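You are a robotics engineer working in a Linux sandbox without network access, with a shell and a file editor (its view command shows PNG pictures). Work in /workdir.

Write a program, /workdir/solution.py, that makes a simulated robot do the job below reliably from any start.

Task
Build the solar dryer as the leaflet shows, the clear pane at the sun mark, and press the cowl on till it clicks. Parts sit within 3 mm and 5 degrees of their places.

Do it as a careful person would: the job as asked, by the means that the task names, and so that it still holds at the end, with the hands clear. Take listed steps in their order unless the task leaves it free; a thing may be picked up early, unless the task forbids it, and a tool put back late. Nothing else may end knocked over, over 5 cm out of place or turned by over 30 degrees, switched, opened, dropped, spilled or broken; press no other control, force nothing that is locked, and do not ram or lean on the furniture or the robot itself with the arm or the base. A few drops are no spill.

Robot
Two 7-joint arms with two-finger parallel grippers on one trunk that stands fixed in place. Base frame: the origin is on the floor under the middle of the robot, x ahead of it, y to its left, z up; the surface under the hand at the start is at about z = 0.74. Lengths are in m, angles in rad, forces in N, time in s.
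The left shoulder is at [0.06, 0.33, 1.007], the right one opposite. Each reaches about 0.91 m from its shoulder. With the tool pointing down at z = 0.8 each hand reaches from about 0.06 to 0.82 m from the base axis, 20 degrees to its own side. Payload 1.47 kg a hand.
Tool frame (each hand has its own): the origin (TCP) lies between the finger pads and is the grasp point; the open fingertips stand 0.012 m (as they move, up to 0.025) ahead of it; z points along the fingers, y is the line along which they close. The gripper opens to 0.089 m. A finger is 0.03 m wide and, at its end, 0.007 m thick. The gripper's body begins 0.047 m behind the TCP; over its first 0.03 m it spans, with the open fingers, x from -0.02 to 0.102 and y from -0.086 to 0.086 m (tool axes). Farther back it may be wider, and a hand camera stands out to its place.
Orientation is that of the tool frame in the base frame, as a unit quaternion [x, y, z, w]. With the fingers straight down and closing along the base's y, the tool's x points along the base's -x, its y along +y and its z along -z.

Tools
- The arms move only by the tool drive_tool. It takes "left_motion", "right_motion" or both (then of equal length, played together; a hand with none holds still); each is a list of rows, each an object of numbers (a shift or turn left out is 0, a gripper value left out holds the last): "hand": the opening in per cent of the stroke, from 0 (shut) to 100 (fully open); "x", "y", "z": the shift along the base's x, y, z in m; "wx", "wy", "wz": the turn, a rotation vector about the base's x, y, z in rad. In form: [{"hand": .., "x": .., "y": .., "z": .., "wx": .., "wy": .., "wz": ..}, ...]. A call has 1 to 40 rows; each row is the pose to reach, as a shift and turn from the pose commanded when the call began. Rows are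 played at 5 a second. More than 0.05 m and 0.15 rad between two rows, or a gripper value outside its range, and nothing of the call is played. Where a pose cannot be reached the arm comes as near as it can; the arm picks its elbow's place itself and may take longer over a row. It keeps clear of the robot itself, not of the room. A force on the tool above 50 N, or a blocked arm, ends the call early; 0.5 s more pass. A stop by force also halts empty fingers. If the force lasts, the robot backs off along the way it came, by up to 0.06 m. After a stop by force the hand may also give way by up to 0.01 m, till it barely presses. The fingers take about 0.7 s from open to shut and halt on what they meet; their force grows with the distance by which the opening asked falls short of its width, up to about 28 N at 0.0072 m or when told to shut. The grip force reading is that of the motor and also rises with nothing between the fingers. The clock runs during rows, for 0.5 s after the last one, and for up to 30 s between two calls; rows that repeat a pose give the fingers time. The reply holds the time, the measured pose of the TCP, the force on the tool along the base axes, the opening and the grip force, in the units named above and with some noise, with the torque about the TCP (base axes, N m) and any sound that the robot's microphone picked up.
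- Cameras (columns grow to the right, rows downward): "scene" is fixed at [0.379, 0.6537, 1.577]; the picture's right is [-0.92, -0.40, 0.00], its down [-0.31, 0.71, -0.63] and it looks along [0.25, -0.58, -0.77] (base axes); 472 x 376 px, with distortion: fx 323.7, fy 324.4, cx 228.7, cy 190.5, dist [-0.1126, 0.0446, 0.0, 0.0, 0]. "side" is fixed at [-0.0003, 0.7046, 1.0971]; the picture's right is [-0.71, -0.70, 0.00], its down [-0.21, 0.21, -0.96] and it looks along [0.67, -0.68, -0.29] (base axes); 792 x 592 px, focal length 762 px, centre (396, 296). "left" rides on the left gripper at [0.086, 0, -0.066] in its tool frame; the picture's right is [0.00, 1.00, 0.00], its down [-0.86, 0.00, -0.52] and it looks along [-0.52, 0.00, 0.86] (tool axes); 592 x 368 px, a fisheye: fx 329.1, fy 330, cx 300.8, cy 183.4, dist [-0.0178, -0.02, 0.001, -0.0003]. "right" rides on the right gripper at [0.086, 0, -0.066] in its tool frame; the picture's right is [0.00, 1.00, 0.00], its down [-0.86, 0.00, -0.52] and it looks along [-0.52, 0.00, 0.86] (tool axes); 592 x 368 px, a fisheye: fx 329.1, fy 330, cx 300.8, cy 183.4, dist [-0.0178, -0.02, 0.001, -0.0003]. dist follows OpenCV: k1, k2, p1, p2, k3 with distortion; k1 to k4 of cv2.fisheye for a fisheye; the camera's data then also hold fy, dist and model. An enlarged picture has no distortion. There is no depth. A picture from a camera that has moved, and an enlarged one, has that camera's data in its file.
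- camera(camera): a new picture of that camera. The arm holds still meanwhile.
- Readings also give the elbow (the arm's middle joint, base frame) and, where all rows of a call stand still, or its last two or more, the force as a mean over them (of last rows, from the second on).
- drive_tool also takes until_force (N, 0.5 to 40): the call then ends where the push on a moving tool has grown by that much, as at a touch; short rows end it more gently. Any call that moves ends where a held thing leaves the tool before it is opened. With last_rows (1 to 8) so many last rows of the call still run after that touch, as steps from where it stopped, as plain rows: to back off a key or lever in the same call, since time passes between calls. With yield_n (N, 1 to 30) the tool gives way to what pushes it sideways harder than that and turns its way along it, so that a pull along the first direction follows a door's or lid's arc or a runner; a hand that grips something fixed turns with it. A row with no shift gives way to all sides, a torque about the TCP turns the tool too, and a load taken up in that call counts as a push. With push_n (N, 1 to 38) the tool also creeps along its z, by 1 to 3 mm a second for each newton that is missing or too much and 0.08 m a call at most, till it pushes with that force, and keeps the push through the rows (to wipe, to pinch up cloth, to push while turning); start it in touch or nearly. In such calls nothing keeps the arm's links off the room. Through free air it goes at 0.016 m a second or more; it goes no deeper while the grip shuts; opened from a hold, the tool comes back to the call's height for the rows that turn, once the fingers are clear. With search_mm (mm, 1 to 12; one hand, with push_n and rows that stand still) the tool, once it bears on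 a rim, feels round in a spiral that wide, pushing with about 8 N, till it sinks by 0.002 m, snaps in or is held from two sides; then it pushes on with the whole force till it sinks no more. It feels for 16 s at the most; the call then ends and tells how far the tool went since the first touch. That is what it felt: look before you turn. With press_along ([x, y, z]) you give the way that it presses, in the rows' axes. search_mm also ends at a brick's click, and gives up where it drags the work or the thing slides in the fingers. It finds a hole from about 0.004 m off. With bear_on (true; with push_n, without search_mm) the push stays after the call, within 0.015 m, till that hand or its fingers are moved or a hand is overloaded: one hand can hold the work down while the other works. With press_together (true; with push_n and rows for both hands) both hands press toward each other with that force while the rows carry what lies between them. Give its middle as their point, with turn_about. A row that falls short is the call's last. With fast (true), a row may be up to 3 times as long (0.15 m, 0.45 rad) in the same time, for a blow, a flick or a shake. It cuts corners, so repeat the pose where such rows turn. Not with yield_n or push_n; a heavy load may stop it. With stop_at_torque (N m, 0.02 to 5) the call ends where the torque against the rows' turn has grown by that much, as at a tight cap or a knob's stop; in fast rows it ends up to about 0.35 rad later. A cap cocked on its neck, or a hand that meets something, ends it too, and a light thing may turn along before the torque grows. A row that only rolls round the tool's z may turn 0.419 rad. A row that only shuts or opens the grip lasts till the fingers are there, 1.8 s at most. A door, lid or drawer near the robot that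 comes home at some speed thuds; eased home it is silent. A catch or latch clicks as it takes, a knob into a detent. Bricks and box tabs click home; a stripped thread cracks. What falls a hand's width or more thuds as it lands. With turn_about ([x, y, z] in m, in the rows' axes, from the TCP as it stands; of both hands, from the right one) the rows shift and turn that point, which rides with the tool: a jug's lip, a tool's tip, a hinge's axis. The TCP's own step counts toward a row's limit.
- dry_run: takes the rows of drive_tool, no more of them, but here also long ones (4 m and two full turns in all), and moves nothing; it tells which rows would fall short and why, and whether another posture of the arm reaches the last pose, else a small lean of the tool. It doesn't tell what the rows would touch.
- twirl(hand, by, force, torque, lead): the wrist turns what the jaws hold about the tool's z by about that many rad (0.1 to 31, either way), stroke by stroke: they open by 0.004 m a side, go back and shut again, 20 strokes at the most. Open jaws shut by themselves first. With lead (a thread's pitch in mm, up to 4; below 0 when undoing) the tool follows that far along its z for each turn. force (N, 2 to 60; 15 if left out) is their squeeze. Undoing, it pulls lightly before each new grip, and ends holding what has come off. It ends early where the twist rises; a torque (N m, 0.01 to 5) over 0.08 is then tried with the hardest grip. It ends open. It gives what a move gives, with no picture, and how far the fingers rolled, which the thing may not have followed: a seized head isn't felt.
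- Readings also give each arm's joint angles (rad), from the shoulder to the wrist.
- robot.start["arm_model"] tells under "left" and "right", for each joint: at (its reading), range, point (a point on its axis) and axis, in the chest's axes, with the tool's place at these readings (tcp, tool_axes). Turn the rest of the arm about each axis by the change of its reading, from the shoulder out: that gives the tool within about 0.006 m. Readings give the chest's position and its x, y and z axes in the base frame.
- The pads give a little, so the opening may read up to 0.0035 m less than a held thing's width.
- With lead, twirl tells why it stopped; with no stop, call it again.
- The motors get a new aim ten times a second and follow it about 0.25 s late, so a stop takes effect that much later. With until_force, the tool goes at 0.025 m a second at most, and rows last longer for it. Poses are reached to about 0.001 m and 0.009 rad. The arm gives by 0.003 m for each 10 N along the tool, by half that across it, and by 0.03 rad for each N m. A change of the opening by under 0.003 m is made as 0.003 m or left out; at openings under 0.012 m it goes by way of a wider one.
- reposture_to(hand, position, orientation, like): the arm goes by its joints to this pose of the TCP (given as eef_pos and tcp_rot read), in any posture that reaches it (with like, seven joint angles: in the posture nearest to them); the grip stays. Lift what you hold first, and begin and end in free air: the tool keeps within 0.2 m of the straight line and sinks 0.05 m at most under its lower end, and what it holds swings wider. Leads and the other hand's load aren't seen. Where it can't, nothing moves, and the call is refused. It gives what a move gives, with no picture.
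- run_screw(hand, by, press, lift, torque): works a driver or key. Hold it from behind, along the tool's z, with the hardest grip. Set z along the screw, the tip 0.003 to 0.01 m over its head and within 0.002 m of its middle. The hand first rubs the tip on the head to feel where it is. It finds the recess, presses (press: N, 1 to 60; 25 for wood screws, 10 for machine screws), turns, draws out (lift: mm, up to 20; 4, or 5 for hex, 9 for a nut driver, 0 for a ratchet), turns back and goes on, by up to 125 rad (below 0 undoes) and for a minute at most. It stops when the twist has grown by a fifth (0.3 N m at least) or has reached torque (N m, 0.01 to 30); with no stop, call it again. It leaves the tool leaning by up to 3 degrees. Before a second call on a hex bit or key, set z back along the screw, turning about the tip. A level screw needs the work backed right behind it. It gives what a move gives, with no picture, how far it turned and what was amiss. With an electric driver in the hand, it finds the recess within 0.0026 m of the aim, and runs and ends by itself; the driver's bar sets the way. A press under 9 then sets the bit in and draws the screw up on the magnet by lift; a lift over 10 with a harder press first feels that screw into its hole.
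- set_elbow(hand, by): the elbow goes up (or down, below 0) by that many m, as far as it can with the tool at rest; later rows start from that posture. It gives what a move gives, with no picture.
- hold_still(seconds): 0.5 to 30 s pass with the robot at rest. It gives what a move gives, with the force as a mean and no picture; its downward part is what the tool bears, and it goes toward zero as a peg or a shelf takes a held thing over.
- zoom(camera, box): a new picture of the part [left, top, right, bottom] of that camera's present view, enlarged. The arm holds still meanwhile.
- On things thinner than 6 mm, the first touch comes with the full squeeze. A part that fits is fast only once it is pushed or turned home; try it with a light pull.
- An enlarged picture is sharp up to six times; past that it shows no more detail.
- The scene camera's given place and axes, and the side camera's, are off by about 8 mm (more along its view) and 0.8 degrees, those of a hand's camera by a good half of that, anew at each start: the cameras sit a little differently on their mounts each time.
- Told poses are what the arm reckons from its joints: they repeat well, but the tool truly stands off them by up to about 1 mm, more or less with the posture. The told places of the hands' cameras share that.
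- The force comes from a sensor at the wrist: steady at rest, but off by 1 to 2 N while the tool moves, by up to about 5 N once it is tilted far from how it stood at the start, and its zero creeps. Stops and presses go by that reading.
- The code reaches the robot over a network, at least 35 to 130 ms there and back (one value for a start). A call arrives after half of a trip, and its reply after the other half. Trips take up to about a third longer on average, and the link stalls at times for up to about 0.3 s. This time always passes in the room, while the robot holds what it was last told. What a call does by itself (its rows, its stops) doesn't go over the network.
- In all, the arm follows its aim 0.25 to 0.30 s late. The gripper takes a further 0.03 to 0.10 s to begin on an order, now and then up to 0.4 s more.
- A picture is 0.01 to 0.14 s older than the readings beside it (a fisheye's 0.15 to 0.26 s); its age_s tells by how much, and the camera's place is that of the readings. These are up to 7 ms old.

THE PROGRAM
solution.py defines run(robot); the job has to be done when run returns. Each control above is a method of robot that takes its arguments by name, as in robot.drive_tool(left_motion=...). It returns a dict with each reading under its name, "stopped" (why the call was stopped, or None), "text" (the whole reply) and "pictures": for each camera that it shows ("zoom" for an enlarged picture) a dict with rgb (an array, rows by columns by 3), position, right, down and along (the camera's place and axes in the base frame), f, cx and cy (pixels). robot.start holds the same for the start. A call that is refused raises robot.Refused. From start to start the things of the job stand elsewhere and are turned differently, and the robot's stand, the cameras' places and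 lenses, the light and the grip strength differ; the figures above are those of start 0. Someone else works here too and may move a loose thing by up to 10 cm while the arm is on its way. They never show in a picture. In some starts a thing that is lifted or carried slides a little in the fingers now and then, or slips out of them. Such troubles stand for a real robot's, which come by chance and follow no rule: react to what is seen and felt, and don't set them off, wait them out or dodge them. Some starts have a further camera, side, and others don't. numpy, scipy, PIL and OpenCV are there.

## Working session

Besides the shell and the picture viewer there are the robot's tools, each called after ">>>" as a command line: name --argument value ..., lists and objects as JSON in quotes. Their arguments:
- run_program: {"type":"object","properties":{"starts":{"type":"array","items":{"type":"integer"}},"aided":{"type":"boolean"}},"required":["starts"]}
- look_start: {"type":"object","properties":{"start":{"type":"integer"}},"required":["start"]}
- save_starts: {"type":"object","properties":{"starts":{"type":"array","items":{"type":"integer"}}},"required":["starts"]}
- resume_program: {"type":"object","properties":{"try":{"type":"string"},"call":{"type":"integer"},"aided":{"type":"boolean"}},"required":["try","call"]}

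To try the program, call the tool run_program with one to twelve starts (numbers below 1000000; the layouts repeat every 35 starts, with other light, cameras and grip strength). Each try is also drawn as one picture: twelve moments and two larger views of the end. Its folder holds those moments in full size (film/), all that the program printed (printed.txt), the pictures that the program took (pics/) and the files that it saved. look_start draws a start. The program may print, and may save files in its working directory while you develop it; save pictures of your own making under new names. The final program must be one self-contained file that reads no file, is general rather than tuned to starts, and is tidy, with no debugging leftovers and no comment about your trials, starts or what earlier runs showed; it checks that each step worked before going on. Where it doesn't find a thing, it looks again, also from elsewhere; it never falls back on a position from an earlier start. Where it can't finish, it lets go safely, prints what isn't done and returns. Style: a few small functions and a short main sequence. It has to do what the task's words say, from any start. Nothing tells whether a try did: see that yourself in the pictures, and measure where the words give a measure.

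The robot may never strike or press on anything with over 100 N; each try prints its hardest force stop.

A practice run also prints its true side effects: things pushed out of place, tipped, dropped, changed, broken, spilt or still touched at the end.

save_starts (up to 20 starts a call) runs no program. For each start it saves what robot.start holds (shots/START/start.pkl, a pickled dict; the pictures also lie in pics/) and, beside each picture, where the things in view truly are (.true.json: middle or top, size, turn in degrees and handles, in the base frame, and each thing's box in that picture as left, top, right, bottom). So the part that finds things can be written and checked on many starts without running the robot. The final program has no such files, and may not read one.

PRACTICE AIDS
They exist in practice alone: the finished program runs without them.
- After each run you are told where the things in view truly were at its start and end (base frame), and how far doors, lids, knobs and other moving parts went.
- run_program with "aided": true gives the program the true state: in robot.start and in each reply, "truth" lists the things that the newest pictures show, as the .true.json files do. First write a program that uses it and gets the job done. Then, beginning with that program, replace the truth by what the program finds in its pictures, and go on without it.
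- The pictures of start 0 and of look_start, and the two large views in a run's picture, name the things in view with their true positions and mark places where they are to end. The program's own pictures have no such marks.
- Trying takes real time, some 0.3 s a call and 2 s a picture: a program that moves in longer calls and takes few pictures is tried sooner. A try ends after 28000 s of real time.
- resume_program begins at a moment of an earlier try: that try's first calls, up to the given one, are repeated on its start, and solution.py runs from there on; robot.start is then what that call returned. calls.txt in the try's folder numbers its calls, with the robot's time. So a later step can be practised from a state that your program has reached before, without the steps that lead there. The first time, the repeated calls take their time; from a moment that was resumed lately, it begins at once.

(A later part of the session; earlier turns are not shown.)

```bash
cd /workdir && sed -n 1,330p src/8_steps.py
```

```text
# ---------------------------------------------------------------- taking and carrying

def find_again(bench, thing):
    """Searches the whole table for a thing that is not where it was."""
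    views, root, last = survey(bench), thing.root, thing.root.pose
    if root.shape in (BASE, RACK, STAND):
        if spot_nearby(bench, views, root) < 0.15:
            root.pose = last
            raise Trouble(f"the {root.shape.name} was not found")
        if thing is root or distance(last, root.pose) > 0.005 or angle(last, root.pose) > 3:
            return
    thing.forget()
    if not find_loose(bench, views, thing):
        raise Trouble(f"the {thing.shape.name} was not found")


def doubt(thing, what):
    """The trouble to raise when a part may not lie as was thought. A loose one is then searched for anew."""
    if not thing.carrier and thing.shape is not BASE:
        thing.forget()
    return Trouble(f"the {thing.shape.name} {what}")


def drag_out(bench, thing):
    """Drags a fallen thing that no grip reaches into the open, with the fingertips on its top."""
    plan = None if thing.carrier or thing.shape is BASE else choose_stroke(bench, thing)
    if plan:
        arm = plan.arm
        park(bench, bench.other(arm))
        fly(bench, arm, lifted(arm, plan.start, 0.98), width=0)
        if arm.move(raised(plan.start, 0.02), step=0.02) and not arm.move(raised(plan.start, -0.008), step=0.002, force=3):
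            arm.move(shifted(arm.aim, plan.shift), step=0.005, push_n=5, press_along=[0, 0, -1])
            thing.pose, arm.aim = shifted(thing.pose, plan.shift), arm.pose
        arm.move(lifted(arm, arm.aim, 0.98))


def approach(bench, things, seat):
    """Brings a hand over one of the things and looks at it. Returns the plan, with no seat if that is too far."""
    plan = choose(bench, things, seat) or choose(bench, things, None)
    for _ in range(6):
        if plan is None:
            drag_out(bench, things[0])
            raise doubt(things[0], "is out of reach")
        arm, thing, pick = plan.arm, plan.thing, plan.thing.pose @ plan.grip.pose
        park(bench, bench.other(arm))
        fly(bench, arm, lifted(arm, backed(pick, 0.06), max(0.98, pick[2, 3] + 0.13)))
        there = sight(bench, arm, thing)
        if not there:
            find_again(bench, thing)
        plan = choose(bench, [thing], seat) or choose(bench, things, seat) or choose(bench, [thing], None)
        if there and plan and plan.arm is arm and plan.thing is thing:
            if distance(pick, thing.pose @ plan.grip.pose) < 0.03 and angle(pick, thing.pose @ plan.grip.pose) < 20:
                return plan
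    raise doubt(things[0], "could not be made out")


def holds(arm, grip):
    return abs(arm.width - grip.width + 0.0007) < min(0.003, grip.width / 2)


def check_held(thing):
    """The opening tells whether the thing is still there, and whether it has tipped between the pads."""
    before, thing.width = thing.width, thing.carrier.width
    if not holds(thing.carrier, thing.grip):
        raise Trouble(f"the {thing.shape.name} slipped out")
    if thing.width > before + 0.0003:
        raise Trouble(f"the {thing.shape.name} hangs askew")


def note_held(plan):
    thing = plan.thing
    thing.carrier, thing.local, thing.grip, thing.width = plan.arm, inv(plan.grip.held), plan.grip, plan.arm.width


def open_and_rise(arm, width):
    arm.move(width=width, rest=2)
    arm.move(backed(arm.aim, 0.04), step=0.01)
    arm.move(lifted(arm, arm.aim, arm.aim[2, 3] + 0.07))


def let_go(thing, carrier=None):
    arm = thing.carrier
    thing.attach(carrier)
    open_and_rise(arm, thing.grip.width + 0.012)


def close_on(bench, plan):
    """Comes down on the thing, with a last look from close by, and grips it. Returns the load on the empty hand."""
    arm, thing, grip = plan.arm, plan.thing, plan.grip
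    seen = thing.pose @ grip.pose
    arm.move(lifted(arm, backed(seen, 0.06), arm.aim[2, 3]), width=grip.opening)
    arm.move(backed(seen, 0.06), step=0.03, rest=2)
    unloaded, there = arm.load, inspect(bench, arm, thing, 0.2)
    pick = thing.pose @ grip.pose
    if not there or angle(seen, pick) > 15:
        thing.pose = seen @ inv(grip.pose) if not there else thing.pose
        raise Trouble(f"the {thing.shape.name} has moved")
    if arm.move(pick, step=0.005, force=7) or distance(arm.pose, pick) < 0.002:
        if thing.shape is BASE:
            arm.move(raised(arm.aim, -0.007), step=0.001, force=4)
            arm.move(raised(arm.aim, fingertip(grip.width) - fingertip(grip.opening) + 0.0005))
        arm.move(width=0, rest=4)
        if grip.held is not grip.pose:
            arm.move(lifted(arm, arm.aim, arm.aim[2, 3] + 0.11), step=0.005, force=20)
    if not holds(arm, grip):
        open_and_rise(arm, grip.opening)
        raise doubt(thing, "was not gripped")
    if thing.stands or thing.root.shape in (RACK, STAND) and lean_of(thing.pose) < 6:
        thing.origin = Seat("place", thing.shape, thing.carrier, thing.local, 16 if thing.carrier else 0)
    note_held(plan)
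    return unloaded


def draw_out(arm, thing, unloaded):
    """Lifts the held part out of its slot. It is set upright first, or the holder would jam on it and come along."""
    waist = thing.pose @ flat(z=0.008)
    for lean in (0, 2, -2, 0):
        upright = flat(*waist[:3, 3], yaw_of(waist)) @ pose(w=(np.radians(lean), 0, 0)) @ flat(z=-0.008)
        arm.move(upright @ inv(thing.local), step=0.003)
        arm.move(raised(arm.aim, 0.021), step=0.003, rest=3)
        if arm.load - unloaded < 2.4:
            return
        arm.move(raised(arm.aim, -0.021), step=0.003)
    let_go(thing, thing.origin.carrier)
    raise Trouble(f"the {thing.shape.name} is stuck")


def take(bench, plan):
    """Grips the thing and lifts it clear of the table, of its slot, or of a seat that it did not sit right in."""
    arm, thing, seat, holder = plan.arm, plan.thing, plan.seat, plan.thing.carrier
    unloaded, pick = close_on(bench, plan), arm.aim
    if holder and holder.shape in (RACK, STAND):
        draw_out(arm, thing, unloaded)
    elif seat and seat.carrier and distance(thing.pose, seat.pose) < (0.09 if thing.shape is SIEVE else 0.01):
        for offset in seat.way[::-1]:
            arm.move(shifted(pick, seat.pose[:3, :3] @ offset), step=0.005)
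    else:
        arm.move(backed(pick, 0.02), step=0.005)
    check_held(thing)


def hand_over(bench, thing, seat):
    """Passes the held thing to the other hand, unless a look at it shows that it lies otherwise than was thought."""
    plan = choose_meeting(bench, thing, seat)
    giver, taker, grip = thing.carrier, plan.arm, plan.grip
    park(bench, taker)
    giver.move(lifted(giver, giver.aim, apply(plan.place, thing.shape.middle)[2]), step=0.03)
    check_held(thing)
    facing = plan.place @ grip.pose @ flat(z=-0.11)
    if not (giver.swing(plan.place @ inv(thing.local)) and taker.swing(facing)):
        raise Trouble("the hands did not meet")
    views = [bench.look(giver, thing.corners)]
    for roll in (55, -55, 0):
        taker.move(facing @ flat(yaw=roll))
        views.append(bench.look(taker, thing.corners))
    check_held(thing)
    if fit_any_way(views, thing, bench.things, [thing.pose]) < 0.25:
        raise Trouble(f"the {thing.shape.name} was not seen in the hand")
    if angle(plan.place, thing.pose) > 15:
        return
    pick = thing.pose @ grip.pose
    taker.move(pick @ flat(z=-0.05), width=grip.opening, rest=2)
    if taker.move(pick, step=0.005, force=7):
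        taker.move(width=0, rest=4)
    taken, leaving = holds(taker, grip), (taker, grip.opening)
    if taken:
        leaving = giver, thing.grip.opening
        note_held(plan)
    leaving[0].move(width=leaving[1], rest=3)
    leaving[0].move(leaving[0].aim @ flat(z=-0.09), step=0.015)
    park(bench, leaving[0])
    check_held(thing)
    thing.carrier.swing(tool(thing.carrier.pose[:3, 3] + [-0.08, 0.1 * thing.carrier.sign, 0.04], 0, 25))


def carry(bench, thing, goal):
    """Takes the held thing to the pose `goal`, and comes down on it by feel."""
    arm, goal = thing.carrier, goal @ inv(thing.local)
    for T in carrying_way(bench, arm, thing, goal):
        there = distance(T, arm.aim) < 0.001 and angle(T, arm.aim) < 1 or arm.move(T, step=0.03)
        check_held(thing)
        if not there:
            arm.move(lifted(arm, arm.aim, 1.12), step=0.03)
            if not arm.swing(lifted(arm, goal, 1.12)):
                raise Trouble(f"the {thing.shape.name} was not carried through")
            break
    arm.lag = np.zeros(3)
    if arm.aim[2, 3] > goal[2, 3] + 0.06:
        arm.move(raised(goal, 0.05), step=0.025)
        check_held(thing)
    if not arm.move(goal, step=0.005, force=6):
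        check_held(thing)
        arm.move(raised(arm.aim, 0.015))


def set_down(bench, plan):
    """Puts the held thing on the table, or back into the slot that it came from."""
    arm, thing, seat = plan.arm, plan.thing, plan.seat
    carry(bench, thing, seat.stations(plan.turn)[0])
    if not seat.depth:
        arm.move(raised(arm.aim, -0.04), step=0.002, force=4)
    elif not lower_in(plan, seat.pose @ plan.turn, probes(12, 0.001)):
        raise Trouble(f"the {thing.shape.name} did not go into its slot")
    check_held(thing)
    let_go(thing, seat.carrier)
    thing.pose = seat.pose @ plan.turn


def move_to(bench, thing, seat):
    """Moves a thing to another place. Returns whether a hand could do that."""
    plan = choose(bench, [thing], seat) and approach(bench, [thing], seat)
    if not (plan and plan.seat):
        return False
    take(bench, plan)
    set_down(bench, plan)
    return True


def on_table(shape, T):
    return Seat("table", shape, None, T)


def free_places(bench, thing, near, turns=(0,), keep_off=()):
    """Places on the table with room for the thing and for a hand, the nearest first."""
    grid = np.array(list(itertools.product(np.arange(0.3, 0.72, 0.025), np.arange(-0.66, 0.62, 0.025))))
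    for xy in grid[np.argsort(np.linalg.norm(grid - near, axis=1))]:
        probes = [Thing(thing.shape, flat(*xy, TABLE, yaw_of(thing.pose) + turn)) for turn in turns]
        poses = [probe.pose for probe in probes if bench.table[bench.atlas.cells(probe.corners)].all()
                 and min([bench.gap(probe, [thing]), *[probe.gap(other) for other in keep_off]]) > 0.03]
        if poses:
            yield poses


def shift_aside(bench, thing, keep_off):
    places = itertools.islice(free_places(bench, thing, thing.pose[:2, 3], (0, 45, -45, 90), keep_off), 12)
    if not any(move_to(bench, thing, on_table(thing.shape, T)) for poses in places for T in poses):
        raise Trouble(f"there is no room for the {thing.shape.name}")


def bring_nearer(bench, thing, seat):
    """Sets a thing down where, and turned as, it can be taken to its seat in one go. Returns whether it did."""
    places = free_places(bench, thing, (0.55, 0.33 * np.sign(thing.pose[1, 3])), range(0, 360, 45))
    for poses in itertools.islice(places, 0, 60 if thing.stands and thing.shape is not THERMOMETER else 0, 3):
        for T in sorted(poses, key=lambda T: angle(T, seat.pose)):
            if choose(bench, [Thing(thing.shape, T)], seat, [thing]) and move_to(bench, thing, on_table(thing.shape, T)):
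                return True
    return False


def pick_up(bench, things, seat):
    """Takes one of the things, if it can with a grip that serves the seat. Returns the plan."""
    plan = approach(bench, things, seat)
    if not plan.seat and bring_nearer(bench, plan.thing, seat):
        plan = approach(bench, [plan.thing], seat)
    seat.part, plan.thing.seat = plan.thing, seat
    take(bench, plan)
    return plan


def fetch(bench, things, seat):
    """Gets one of the things into a hand, gripped so that it can go to the seat. Returns the plan for that."""
    plan = choose(bench, things, seat) if bench.held() else pick_up(bench, things, seat)
    for _ in range(6):
        if plan and plan.seat:
            return plan
        hand_over(bench, seat.part, seat)
        plan = choose(bench, [seat.part], seat)
    raise Trouble(f"the {seat.name} could not be gripped the right way")


# ---------------------------------------------------------------- the base

SITE = Shape("site", [box(110, 90, (0, 190)), box(70, (-195, -90), (45, 190))])
YARD = Shape("yard", [box(190, 170, (0, 190))])
ROOM = {SIEVE: (0.015, 0.7), STONE: (0.02, 0.6), ROOF: (0.015, 2), PIPE: (0.045, 1), COWL: (0.04, 1),
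        THERMOMETER: (0.04, 6)}


def track(start, end):
    """The room that the base needs to be slid from start to end and turned there."""
    there = shifted(start, end[:3, 3] - start[:3, 3])
    legs = [(start, there), [between(there, end, part) for part in np.linspace(0, 1, 9)]]
    return Thing(Shape("track", [np.vstack([apply(inv(end) @ T, BASE.corners) for T in leg]) / MM for leg in legs]), end)


def clearing_cost(things):
    return sum(ROOM.get(thing.shape, (0, np.inf))[1] for thing in things)


def choose_site(bench):
    """Where the base can stand with its sun mark to the robot and within both arms' reach.

    Returns that place, the track to it, and the things that are in the way."""
    base, options = bench.base, []
    play = {thing: min(0.01, base.gap(thing) - 0.002) for thing in bench.things if thing is not base}
    best_x = np.clip(bench.near_edge(0) + 0.18, 0.5, 0.57)
    poses = [flat(x, y, TABLE, yaw) for x in np.arange(0.4, 0.63, 0.015) for y in np.arange(-0.18, 0.121, 0.015)
             for yaw in (-90, -100, -80)]
    for T in [base.pose, *poses]:
        cost = ((T[0, 3] - best_x) / 0.09) ** 2 + ((T[1, 3] + 0.01) / 0.12) ** 2 + (wrapped(yaw_of(T) + 90) / 22) ** 2
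        stretch = max(np.linalg.norm(T[:2, 3] - arm.points[0, :2]) for arm in bench.arms)
        options.append((cost + 2 * ramp(stretch, 0.635, 0.675) - 0.7 * (T is base.pose), Thing(SITE, T)))
    best, least = None, np.inf
    for cost, site in sorted(options, key=lambda each: each[0]):
        if cost >= least:
            break
        near = [thing for thing in play if site.gap(thing) < ROOM.get(thing.shape, [0.025])[0]]
        if cost + clearing_cost(near) < least and bench.gap(site, bench.things) > 0.01:
            way = track(base.pose, site.pose)
            near += [thing for thing in play if thing not in near and way.gap(thing) < play[thing]]
            on_top = bench.table[bench.atlas.cells(apply(site.pose, BASE.corners))].all()
            if cost + clearing_cost(near) < least and on_top and bench.gap(way, bench.things) > 0:
                best, least = (site, way, near), cost + clearing_cost(near)
    if best is None:
        raise Trouble("there is no room for the base")
    return best


def slide_base(bench, site):
    """Slides the base over the table to the site and turns it there, holding it by the stone's frame."""
    base, plan = bench.base, approach(bench, [bench.base], on_table(BASE, site))
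    if not plan.seat:
        raise Trouble("the base is out of reach")
    close_on(bench, plan)
    arm, start = plan.arm, base.pose
    for T in (start, shifted(start, site[:3, 3] - start[:3, 3]), site):
        if not (arm.move(raised(T @ inv(base.local), 0.002), step=0.01, force=15) and holds(arm, plan.grip)):
            break
```

```bash
cd /workdir && sed -n 330,660p src/8_steps.py
```

```text
            break
    arm.move(raised(arm.aim, -0.006), step=0.001, force=4)
    let_go(base)
    base.pose = level(base.pose)
    if not sight(bench, arm, base):
        find_again(bench, base)


def set_up_base(bench):
    """Turns the base's sun mark to the robot, so that the sieves can be slid in."""
    for _ in range(8):
        site, way, in_the_way = choose_site(bench)
        if in_the_way:
            shift_aside(bench, in_the_way[0], [site, way])
        elif distance(site.pose, bench.base.pose) > 0.008 or angle(site.pose, bench.base.pose) > 4:
            slide_base(bench, site.pose)
        else:
            return
    raise Trouble("the base could not be set up")


# ---------------------------------------------------------------- fitting parts

def leaflet(bench):
    """The seats of all parts, in the leaflet's order."""
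    base, roof = bench.base, bench.all(ROOF)[0]

    def at(x, y, z, yaw=0):
        return flat(x * MM, y * MM, z * MM, yaw)

    posts = [Seat("post", POST, base, at(x, y, 8, 90 * k), 14) for k, (x, y) in enumerate(CORNERS)]
    front_left, front_right, back_right, back_left = posts
    slide = [np.array([0, -0.154, 0.005]), UP * 0.005]
    pipe = Seat("pipe", PIPE, roof, at(0, 0, 6), 20)
    return [Seat("stone", STONE, base, at(0, 0, 22.3), 4), back_right, back_left, front_right, front_left,
            Seat("right runner wall", WALL, base, at(85, 0, 22, 90), 140, [front_right, back_right]),
            Seat("left runner wall", WALL, base, at(-85, 0, 22, -90), 140, [front_left, back_left]),
            Seat("black panel", PANEL, base, at(0, 65, 22), 140, [back_left, back_right]),
            Seat("lower sieve", SIEVE, base, at(0, 0, 22 + RUNNERS[0]), 0, posts, slide),
            Seat("upper sieve", SIEVE, base, at(0, 0, 22 + RUNNERS[1]), 0, posts, slide),
            Seat("clear pane", PANE, base, at(0, -65, 22), 140, [front_left, front_right]),
            Seat("roof", ROOF, base, at(0, 0, 162), 12, posts), pipe,
            Seat("cowl", COWL, roof, at(0, 0, 66.5), 9.5, [pipe]),
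            Seat("thermometer", THERMOMETER, roof, at(*DIAL_HOLE, -21.5), 27.5)]


def guided(seat):
    """The seat's pose, moved and turned as the tops of its guides stand."""
    if not seat.guides:
        return seat.pose
    top = UP * (0.154 if seat.guides[0].shape is POST else PIPE.height)
    due, real = (np.array([apply(each.pose, top)[:2] @ [1, 1j] for each in things])
                 for things in (seat.guides, [guide.part for guide in seat.guides]))
    shift = real.mean() - due.mean()
    turn = np.angle(np.vdot(due - due.mean(), real - real.mean()) + 1e-12, deg=True)
    return shifted(seat.pose @ flat(yaw=turn), (shift.real, shift.imag, 0))


def look_at_dryer(bench, arm, thing):
    """Pictures from both hands, brought into line on the dryer, which is placed as this arm sees it."""
    base, points = bench.base, np.vstack([bench.base.corners, thing.corners])
    views = [bench.look(each, points) for each in (arm, bench.other(arm))]
    base.pose = level(base.pose)
    there = fit(views, base, bench.things, (4, 4, 0, 0, 0, 2), riders=True) > 0.3
    for view in views:
        before = base.pose
        score = fit([view], base, bench.things, (3, 3, 3, 0.4, 0.4, 0.4), riders=True)
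        there = there or score > 0.36
        if score < 0.36:
            base.pose = before
        elif view.arm is not arm:
            view.told, base.pose = before @ inv(base.pose) @ view.told, before
    return views if there else None


def measure(bench, plan):
    """Measures the seat, and how the part lies in the hand."""
    arm, thing, seat = plan.arm, plan.thing, plan.seat
    arm.settle()
    check_held(thing)
    views = look_at_dryer(bench, arm, thing)
    if views is None:
        raise Trouble("the dryer is not where it was")
    for part in [guide.part for guide in seat.guides] + [seat.carrier] * (seat.carrier is not bench.base):
        fit(views, part, bench.things, (1, 1, 0.3, 0.4, 0.4, 0.6))
    before = thing.pose

    def score():
        fitted = fit(views, thing, bench.things, (6, 1, 6, 1, 5, 1), about=arm.pose)
        return fitted * (1 - 0.15 * ramp(distance(before, thing.pose), 0.003, 0.006))

    poses = [raised(before, -by) for by in (0, 0.008, 0.016, 0.024)]
    if thing.shape in (SIEVE, STONE):
        poses += [shifted(before, np.cross(UP, arm.pose[:3, 1]) * by) for by in np.linspace(-0.06, 0.06, 13)]
    if likeliest(thing, poses, score) < 0.28:
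        raise Trouble(f"the {thing.shape.name} was not seen in the hand")
    if distance(before, thing.pose) > 0.004 or angle(before, thing.pose) > 3:
        likeliest(thing, [arm.pose @ pose((x, 0, 0), (0, turn, 0)) @ thing.local
                          for x in (0, 0.009, -0.009) for turn in (0, 0.1, -0.1)], score)
        if not choose(bench, [thing], seat):
            raise Trouble(f"the {thing.shape.name} has shifted in the hand")


def probes(count, pitch):
    """Small sideways shifts, winding outward."""
    return np.array([pitch * np.sqrt(k) * np.array([np.cos(2.4 * k), np.sin(2.4 * k), 0]) for k in range(count)])


def lower_in(plan, goal, shifts):
    """Feels the held part into the mouth of its seat and down to the bottom. Returns whether it got there."""
    arm, thing, depth = plan.arm, plan.thing, plan.seat.depth
    foot = thing.local[:3, 3]

    def at(height, shift):
        return shifted(goal, shift + UP * height) @ inv(thing.local)

    def height():
        return thing.pose[2, 3] - goal[2, 3]

    for shift in shifts:
        arm.steer(at(depth + 0.003, shift), foot, step=0.004, force=6)
        arm.follow(at(depth - 0.005, shift), step=0.001, force=4)
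        if height() < depth - 0.003:
            break
        arm.move(raised(arm.aim, 0.004))
    else:
        return False
    if height() > 0.006:
        arm.follow(at(0.004, shift), step=0.005, force=9)
    touched = not arm.follow(at(-0.02, shift), step=0.001, force=6)
    return touched and height() < min(0.004, depth / 2)


def slide_in(plan, goal, shifts):
    """Slides the held sieve in over its runners and sets it down. Returns whether it got there."""
    arm, thing = plan.arm, plan.thing
    outside, inside = plan.seat.way

    def at(offset):
        return goal @ inv(plan.turn) @ flat(*offset) @ plan.turn @ inv(thing.local)

    for shift in shifts * [1, 0, 0]:
        arm.steer(at(outside + shift), thing.local[:3, 3], step=0.004, force=6)
        if (arm.follow(at(outside + shift + [0, 0.036, 0]), step=0.002, force=4)
                and arm.follow(at(inside + shift), step=0.005, force=5)):
            arm.follow(at(shift - UP * 0.004), step=0.001, force=3)
            return abs(thing.pose[2, 3] - goal[2, 3]) < 0.004
        arm.follow(at(outside + shift), step=0.015)
    return False


def press_cowl(arm, cowl):
    """Presses on both flanks of the cowl's tip with the fingertips, ever harder, till it clicks."""
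    top, opening = apply(cowl.pose, UP * COWL.height), 0.014
    T = min((tool(top + UP * fingertip(opening), heading, 0) for heading in range(0, 360, 15)),
            key=lambda T: arm.strain(T) + angle(T, arm.pose) / 300)
    arm.move(raised(T, max(0.03, arm.aim[2, 3] - T[2, 3])), width=opening, rest=3)
    arm.steer(raised(T, 0.008), np.zeros(3), step=0.015)
    touched = not arm.follow(raised(T, -0.008), step=0.001, force=3)
    clicked = touched and any(arm.push(force) for force in (12, 20, 28, 38))
    arm.move(raised(arm.aim, 0.012), width=2 * opening, rest=2)
    clicked = clicked or arm.clicked
    arm.move(lifted(arm, arm.aim, arm.aim[2, 3] + 0.07), step=0.015)
    return clicked


def is_seated(bench, plan):
    """Whether both cameras show the part in its place, and not clearly better beside it."""
    thing, seat = plan.thing, plan.seat
    views = look_at_dryer(bench, plan.arm, thing)
    if views is None:
        return False
    score, found = fit(views, thing, bench.things, (8, 8, 4, 1.5, 1.5, 2)), thing.pose
    thing.pose = guided(seat) @ plan.turn
    if fit(views, thing, bench.things, (1.5, 1.5, 1, 0.6, 0.6, 1)) < max(0.87 * score, 0.3):
        thing.pose = found
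        if score < 0.3:
            return False
    crooked = lean_of(thing.pose)
    if thing.shape not in ROUND:
        turn_right_way(views, thing, bench.things)
        crooked = min(angle(seat.pose @ turn, thing.pose) for turn, _ in seat.turns())
    off = (inv(seat.pose) @ thing.pose)[:3, 3] * ([0.6, 0.6, 1] if seat.depth else [0.4, 0.9, 1])
    return np.linalg.norm(off) < 0.0025 and crooked < 4


def put_in(bench, plan):
    arm, thing, seat = plan.arm, plan.thing, plan.seat
    carry(bench, thing, seat.stations(plan.turn)[0])
    for T in lookouts(bench, plan)[:3]:
        with contextlib.suppress(Trouble):
            fly(bench, bench.other(arm), T)
            break
    for count in (1, 3, 7, 16):
        measure(bench, plan)
        if (slide_in if thing.shape is SIEVE else lower_in)(plan, guided(seat) @ plan.turn, probes(count, 0.0007)):
            return let_go(thing, seat.carrier)
        arm.move(seat.stations(plan.turn)[0] @ inv(thing.local), step=0.01)
    raise Trouble(f"the {seat.name} did not go in")


def candidates(bench, seat, seats):
    """The parts that may go to this seat. Of the last two of a kind, the other one has to reach the other seat."""
    free = [thing for thing in bench.all(seat.shape) if thing not in [each.part for each in seats]]
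    later = [each for each in seats if each.shape is seat.shape and each is not seat and not each.part]
    if len(later) == 1:
        return [thing for thing, other in (free, free[::-1]) if choose(bench, [other], later[0])] or free
    return free


def free_the_pipe(bench, seat):
    """Takes off a cowl that does not click, so that the pipe can be turned over: its two ends look alike."""
    chimney = seat.guides[0]
    shift_aside(bench, seat.part, [Thing(YARD, bench.base.pose)])
    chimney.part.pose, chimney.done = chimney.part.pose @ END_FOR_END, False


def mount(bench, seat, seats):
    """Fetches the part for a seat, puts it in and checks it."""
    for guide in seat.guides:
        if not guide.done:
            insist(bench, mount, guide, seats)
    if seat.part and not seat.part.carrier and not choose(bench, [seat.part], None):
        seat.part = None
    plan = fetch(bench, [seat.part] if seat.part else candidates(bench, seat, seats), seat)
    put_in(bench, plan)
    clicked = seat.shape is COWL and any(press_cowl(plan.arm, plan.thing) for _ in range(2))
    seated = clicked or is_seated(bench, plan)
    park(bench, bench.other(plan.arm))
    if not seated or seat.shape is THERMOMETER and yaw_of(plan.turn):
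        raise Trouble(f"the {seat.name} does not sit right")
    if seat.shape is COWL and not clicked:
        free_the_pipe(bench, seat)
        raise Trouble("the cowl did not click")
    seat.done = True


# ---------------------------------------------------------------- the job

def put_away(bench, thing):
    """Sets a held thing down where it came from or on a free place. Returns whether it did."""
    places = itertools.islice(free_places(bench, thing, thing.middle[:2], keep_off=[Thing(YARD, bench.base.pose)]), 8)
    for seat in [thing.origin] * bool(thing.origin) + [on_table(thing.shape, T) for T, in places]:
        with contextlib.suppress(Trouble):
            plan = holds(thing.carrier, thing.grip) and choose(bench, [thing], seat)
            if plan:
                set_down(bench, plan)
                return True
    return False


def lay_down(bench, thing):
    """Lowers a thing that cannot be stood up onto a free place, till it touches."""
    arm = thing.carrier
    for T, in free_places(bench, thing, (0.55, 0.3 * arm.sign), keep_off=[Thing(YARD, bench.base.pose)]):
        over = tool(T[:3, 3] + UP * 0.35, 0, 15)
        if arm.strain(over, raised(over, -0.3)) < 1:
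            with contextlib.suppress(Trouble):
                fly(bench, arm, over)
            break
    arm.move(raised(arm.aim, -0.5), step=0.005, force=5)


def free_hands(bench, keep=False):
    """Puts away what a hand holds and takes both hands out of the way. It may keep what cannot be stood up."""
    for thing in bench.held():
        arm = thing.carrier
        with contextlib.suppress(Trouble):
            park(bench, bench.other(arm))
        arm.settle()
        if not (keep and thing.shape is THERMOMETER) and put_away(bench, thing) or keep and holds(arm, thing.grip):
            continue
        if holds(arm, thing.grip):
            lay_down(bench, thing)
        let_go(thing)
        thing.forget()
    for arm in bench.arms:
        with contextlib.suppress(Trouble):
            park(bench, arm)


def look_for_base(bench):
    base = bench.base
    arm = bench.nearest_arm(base)
    arm = bench.other(arm) if bench.held(arm) else arm
    over = flat(*base.pose[:3, 3], arm.heading_to(base.pose[:3, 3])) @ tool((-0.16, 0, 0.36), 0, 38)
    fly(bench, arm, over)
    if not sight(bench, arm, base):
        find_again(bench, base)


def insist(bench, step, *arguments):
    """Does a step; if that goes wrong, frees the hands, looks again and starts the step anew."""
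    for tries_left in range(5, -1, -1):
        try:
            for thing in bench.things:
                if thing.lost:
                    find_again(bench, thing)
            return step(bench, *arguments)
        except Trouble as trouble:
            if not tries_left:
                raise
            print(f"Trying again: {trouble}.")
            free_hands(bench, keep=step is mount and tries_left > 2)
            with contextlib.suppress(Trouble):
                look_for_base(bench)


def run(robot):
    bench, seats = Bench(robot), []
    try:
        get_bearings(bench)
        seats = leaflet(bench)
        insist(bench, set_up_base)
        for seat in seats:
            insist(bench, mount, seat, seats)
        print("The solar dryer is built.")
    except Trouble as trouble:
        print(f"Stopped: {trouble}. Not done: {', '.join(seat.name for seat in seats if not seat.done) or 'all'}.")
    free_hands(bench)
```

```bash
cd /workdir && cat dev/l.sh; grep -n "" runs/031_start107/log.txt | tail -90 | cut -c1-220
```

```text
#!/bin/bash
# usage: l.sh run [from-call] [to-call] : compact log
d=$(ls -d /workdir/runs/*$1 | tail -1)
awk -v a=${2:-0} -v b=${3:-99999} '{n=substr($1,2)+0; if ($1 !~ /^\[/ || (n>=a && n<=b)) print}' $d/log.txt | cut -c1-150 | sed 's/  */ /g; s/-0\.0\b/0/g; s/ 0\.0\b/ 0/g'
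626:[684 1356s]   plan None None
627:[684 1356s]   plan None None
628:[684 1356s]   plan None None
629:[684 1356s]   plan None right cost 0.95 pick [ 893. -379.  782.] hd 19 tilt 58 put [ 893. -379.  782.] hd 19
630:[684 1356s]   plan None right cost 0.36 pick [ 852. -394.  787.] hd 20 tilt 33 put [ 852. -394.  787.] hd 20
631:[684 1356s]   plan None right cost 0.30 pick [ 816. -428.  787.] hd 37 tilt 34 put [ 816. -428.  787.] hd 37
632:[684 1356s]   plan None right cost 0.29 pick [ 792. -470.  787.] hd 37 tilt 34 put [ 792. -470.  787.] hd 37
633:[684 1356s]   plan None right cost 0.30 pick [ 784. -518.  787.] hd 37 tilt 34 put [ 784. -518.  787.] hd 37
634:[684 1356s]   plan None right cost 0.29 pick [ 791. -563.  787.] hd 20 tilt 33 put [ 791. -563.  787.] hd 20
635:[684 1356s]   plan None right cost 0.40 pick [ 814. -602.  787.] hd 2 tilt 33 put [ 814. -602.  787.] hd 2
636:[684 1356s]   plan None right cost 1.08 pick [ 846. -634.  782.] hd 2 tilt 58 put [ 846. -634.  782.] hd 2
637:[684 1356s]   plan None None
638:[684 1356s]   plan None right cost 0.21 pick [ 776. -383.  790.] hd 2 tilt 8 put [ 776. -383.  790.] hd 2
639:[684 1356s]   plan None right cost 0.16 pick [ 741. -444.  790.] hd 2 tilt 8 put [ 741. -444.  790.] hd 2
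640:[684 1356s]   plan None right cost 0.16 pick [ 729. -512.  790.] hd 2 tilt 8 put [ 729. -512.  790.] hd 2
641:[684 1356s]   plan None right cost 0.28 pick [ 741. -579.  790.] hd -16 tilt 8 put [ 741. -579.  790.] hd -16
642:[684 1356s]   plan None right cost 0.35 pick [ 772. -632.  787.] hd -51 tilt 34 put [ 772. -632.  787.] hd -51
643:[684 1356s]   plan None right cost 0.87 pick [ 822. -673.  782.] hd -50 tilt 59 put [ 822. -673.  782.] hd -50
644:[684 1356s]   plan None right cost 0.16 pick [ 714. -332.  790.] hd 2 tilt 8 put [ 714. -332.  790.] hd 2
645:[684 1356s]   plan None right cost 0.16 pick [ 666. -417.  790.] hd 20 tilt 8 put [ 666. -417.  790.] hd 20
646:[684 1356s]   plan None right cost 0.16 pick [ 649. -512.  790.] hd 2 tilt 8 put [ 649. -512.  790.] hd 2
647:[684 1356s]   plan None right cost 0.16 pick [ 666. -608.  790.] hd 2 tilt 8 put [ 666. -608.  790.] hd 2
648:[684 1356s]   plan None right cost 0.29 pick [ 708. -695.  787.] hd 20 tilt 33 put [ 708. -695.  787.] hd 20
649:[684 1356s] !! Trying again: the thermometer is out of reach.
650:[688 1392s]     fit#802 base + r 0.56 d= -0.2 -0.0 -0.0 0.0 -0.0 -0.1
651:[688 1392s]     fit#803 base + r 0.56 d= -0.0 -0.0 -0.0 -0.0 -0.0 -0.0
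652:[703 1415s]     fit#810.. best thermometer 0.00 d= -345.1 154.5 168.3 -3.7 -2.2 -99.0
653:[709 1430s]     fit#811.. best thermometer 0.31 d= -5.8 -15.9 -0.4 -25.1 7.3 3.2
654:[709 1430s]     fit#855.. best thermometer 44.59 d= 0.2 0.1 0.4 0.0 -0.2 0.0
655:[709 1430s]     fit#857 thermometer  rrr 0.45 d= 0.0 0.0 0.1 0.0 -0.1 0.0
656:[709 1430s]   examine#811 thermometer 0.31 from [ 933. -510.  748.] to [ 931. -512.  752.] lean 180
657:[709 1430s]   FOUND thermometer True [ 931. -512.  768.] lean 180 yaw 0 truth [ 930. -511.  760.] tilt 180 yaw -68.0
658:[709 1430s] MOUNT thermometer
659:[709 1430s]   plan thermometer None
660:[709 1430s]   plan None None
661:[709 1430s]   plan None None
662:[709 1430s]   plan None None
663:[709 1430s]   plan None None
664:[709 1430s]   plan None None
665:[709 1430s]   plan None None
666:[709 1430s]   plan None None
667:[709 1430s]   plan None right cost 0.97 pick [ 891. -473.  791.] hd 17 tilt 60 put [ 891. -473.  791.] hd 17
668:[709 1430s]   plan None right cost 0.76 pick [ 883. -476.  797.] hd -18 tilt 35 put [ 883. -476.  797.] hd -18
669:[709 1430s]   plan None right cost 0.64 pick [ 874. -491.  797.] hd -18 tilt 35 put [ 874. -491.  797.] hd -18
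670:[709 1430s]   plan None right cost 0.63 pick [ 871. -509.  797.] hd -18 tilt 35 put [ 871. -509.  797.] hd -18
671:[709 1430s]   plan None right cost 0.79 pick [ 874. -526.  797.] hd -18 tilt 35 put [ 874. -526.  797.] hd -18
672:[709 1430s]   plan None right cost 1.09 pick [ 878. -549.  791.] hd 17 tilt 60 put [ 878. -549.  791.] hd 17
673:[709 1430s]   plan None right cost 1.51 pick [ 894. -546.  791.] hd -36 tilt 60 put [ 894. -546.  791.] hd -36
674:[709 1430s]   plan None None
675:[709 1430s]   plan None None
676:[709 1430s]   plan None None
677:[709 1430s]   plan None None
678:[709 1430s]   plan None None
679:[709 1430s]   plan None None
680:[709 1430s]   plan None None
681:[709 1430s]   plan None None
682:[709 1430s]   plan None None
683:[709 1430s]   plan None right cost 1.06 pick [ 901. -428.  791.] hd 17 tilt 60 put [ 901. -428.  791.] hd 17
684:[709 1430s]   plan None right cost 0.55 pick [ 876. -431.  797.] hd -18 tilt 35 put [ 876. -431.  797.] hd -18
685:[709 1430s]   plan None right cost 0.38 pick [ 854. -448.  797.] hd -36 tilt 35 put [ 854. -448.  797.] hd -36
686:[709 1430s]   plan None right cost 0.34 pick [ 837. -484.  797.] hd 18 tilt 35 put [ 837. -484.  797.] hd 18
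687:[709 1430s]   plan None right cost 0.34 pick [ 831. -515.  797.] hd 18 tilt 35 put [ 831. -515.  797.] hd 18
688:[709 1430s]   plan None right cost 0.42 pick [ 838. -537.  797.] hd -36 tilt 35 put [ 838. -537.  797.] hd -36
689:[709 1430s]   plan None right cost 0.60 pick [ 853. -566.  797.] hd -18 tilt 35 put [ 853. -566.  797.] hd -18
690:[709 1430s]   plan None right cost 1.36 pick [ 874. -581.  791.] hd -36 tilt 60 put [ 874. -581.  791.] hd -36
691:[709 1430s]   plan None None
692:[709 1430s]   plan None None
693:[709 1430s]   plan None None
694:[709 1430s]   plan None None
695:[709 1430s]   plan None None
696:[709 1430s]   plan None right cost 1.08 pick [ 894. -383.  791.] hd 35 tilt 60 put [ 894. -383.  791.] hd 35
697:[709 1430s]   plan None right cost 0.41 pick [ 851. -394.  797.] hd 18 tilt 35 put [ 851. -394.  797.] hd 18
698:[709 1430s]   plan None right cost 0.30 pick [ 816. -428.  797.] hd 36 tilt 35 put [ 816. -428.  797.] hd 36
699:[709 1430s]   plan None right cost 0.30 pick [ 794. -456.  797.] hd -54 tilt 35 put [ 794. -456.  797.] hd -54
700:[709 1430s]   plan None right cost 0.30 pick [ 783. -518.  797.] hd -144 tilt 35 put [ 783. -518.  797.] hd -144
701:[709 1430s]   plan None right cost 0.31 pick [ 794. -551.  797.] hd -54 tilt 35 put [ 794. -551.  797.] hd -54
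702:[709 1430s]   plan None right cost 0.43 pick [ 814. -602.  797.] hd -0 tilt 35 put [ 814. -602.  797.] hd -0
703:[709 1430s]   plan None None
704:[709 1430s]   plan None right cost 0.18 pick [ 775. -383.  800.] hd -0 tilt 10 put [ 775. -383.  800.] hd -0
705:[709 1430s]   plan None right cost 0.15 pick [ 737. -452.  797.] hd 54 tilt 35 put [ 737. -452.  797.] hd 54
706:[709 1430s]   plan None right cost 0.15 pick [ 725. -520.  797.] hd 54 tilt 35 put [ 725. -520.  797.] hd 54
707:[709 1430s]   plan None right cost 0.23 pick [ 740. -579.  800.] hd -18 tilt 10 put [ 740. -579.  800.] hd -18
708:[709 1430s]   plan None right cost 0.32 pick [ 768. -643.  797.] hd 18 tilt 35 put [ 768. -643.  797.] hd 18
709:[709 1430s]   plan None right cost 0.16 pick [ 714. -330.  800.] hd -36 tilt 10 put [ 714. -330.  800.] hd -36
710:[709 1430s]   plan None right cost 0.16 pick [ 666. -413.  800.] hd -54 tilt 10 put [ 666. -413.  800.] hd -54
711:[709 1430s]   plan None right cost 0.16 pick [ 649. -509.  800.] hd -54 tilt 10 put [ 649. -509.  800.] hd -54
712:[709 1430s]   plan None right cost 0.16 pick [ 666. -606.  800.] hd -36 tilt 10 put [ 666. -606.  800.] hd -36
713:[709 1430s]   plan None right cost 0.30 pick [ 714. -682.  797.] hd -72 tilt 35 put [ 714. -682.  797.] hd -72
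714:[709 1430s] !! Stopped: the thermometer is out of reach. Not done: thermometer.
715:[710 1463s] END
```

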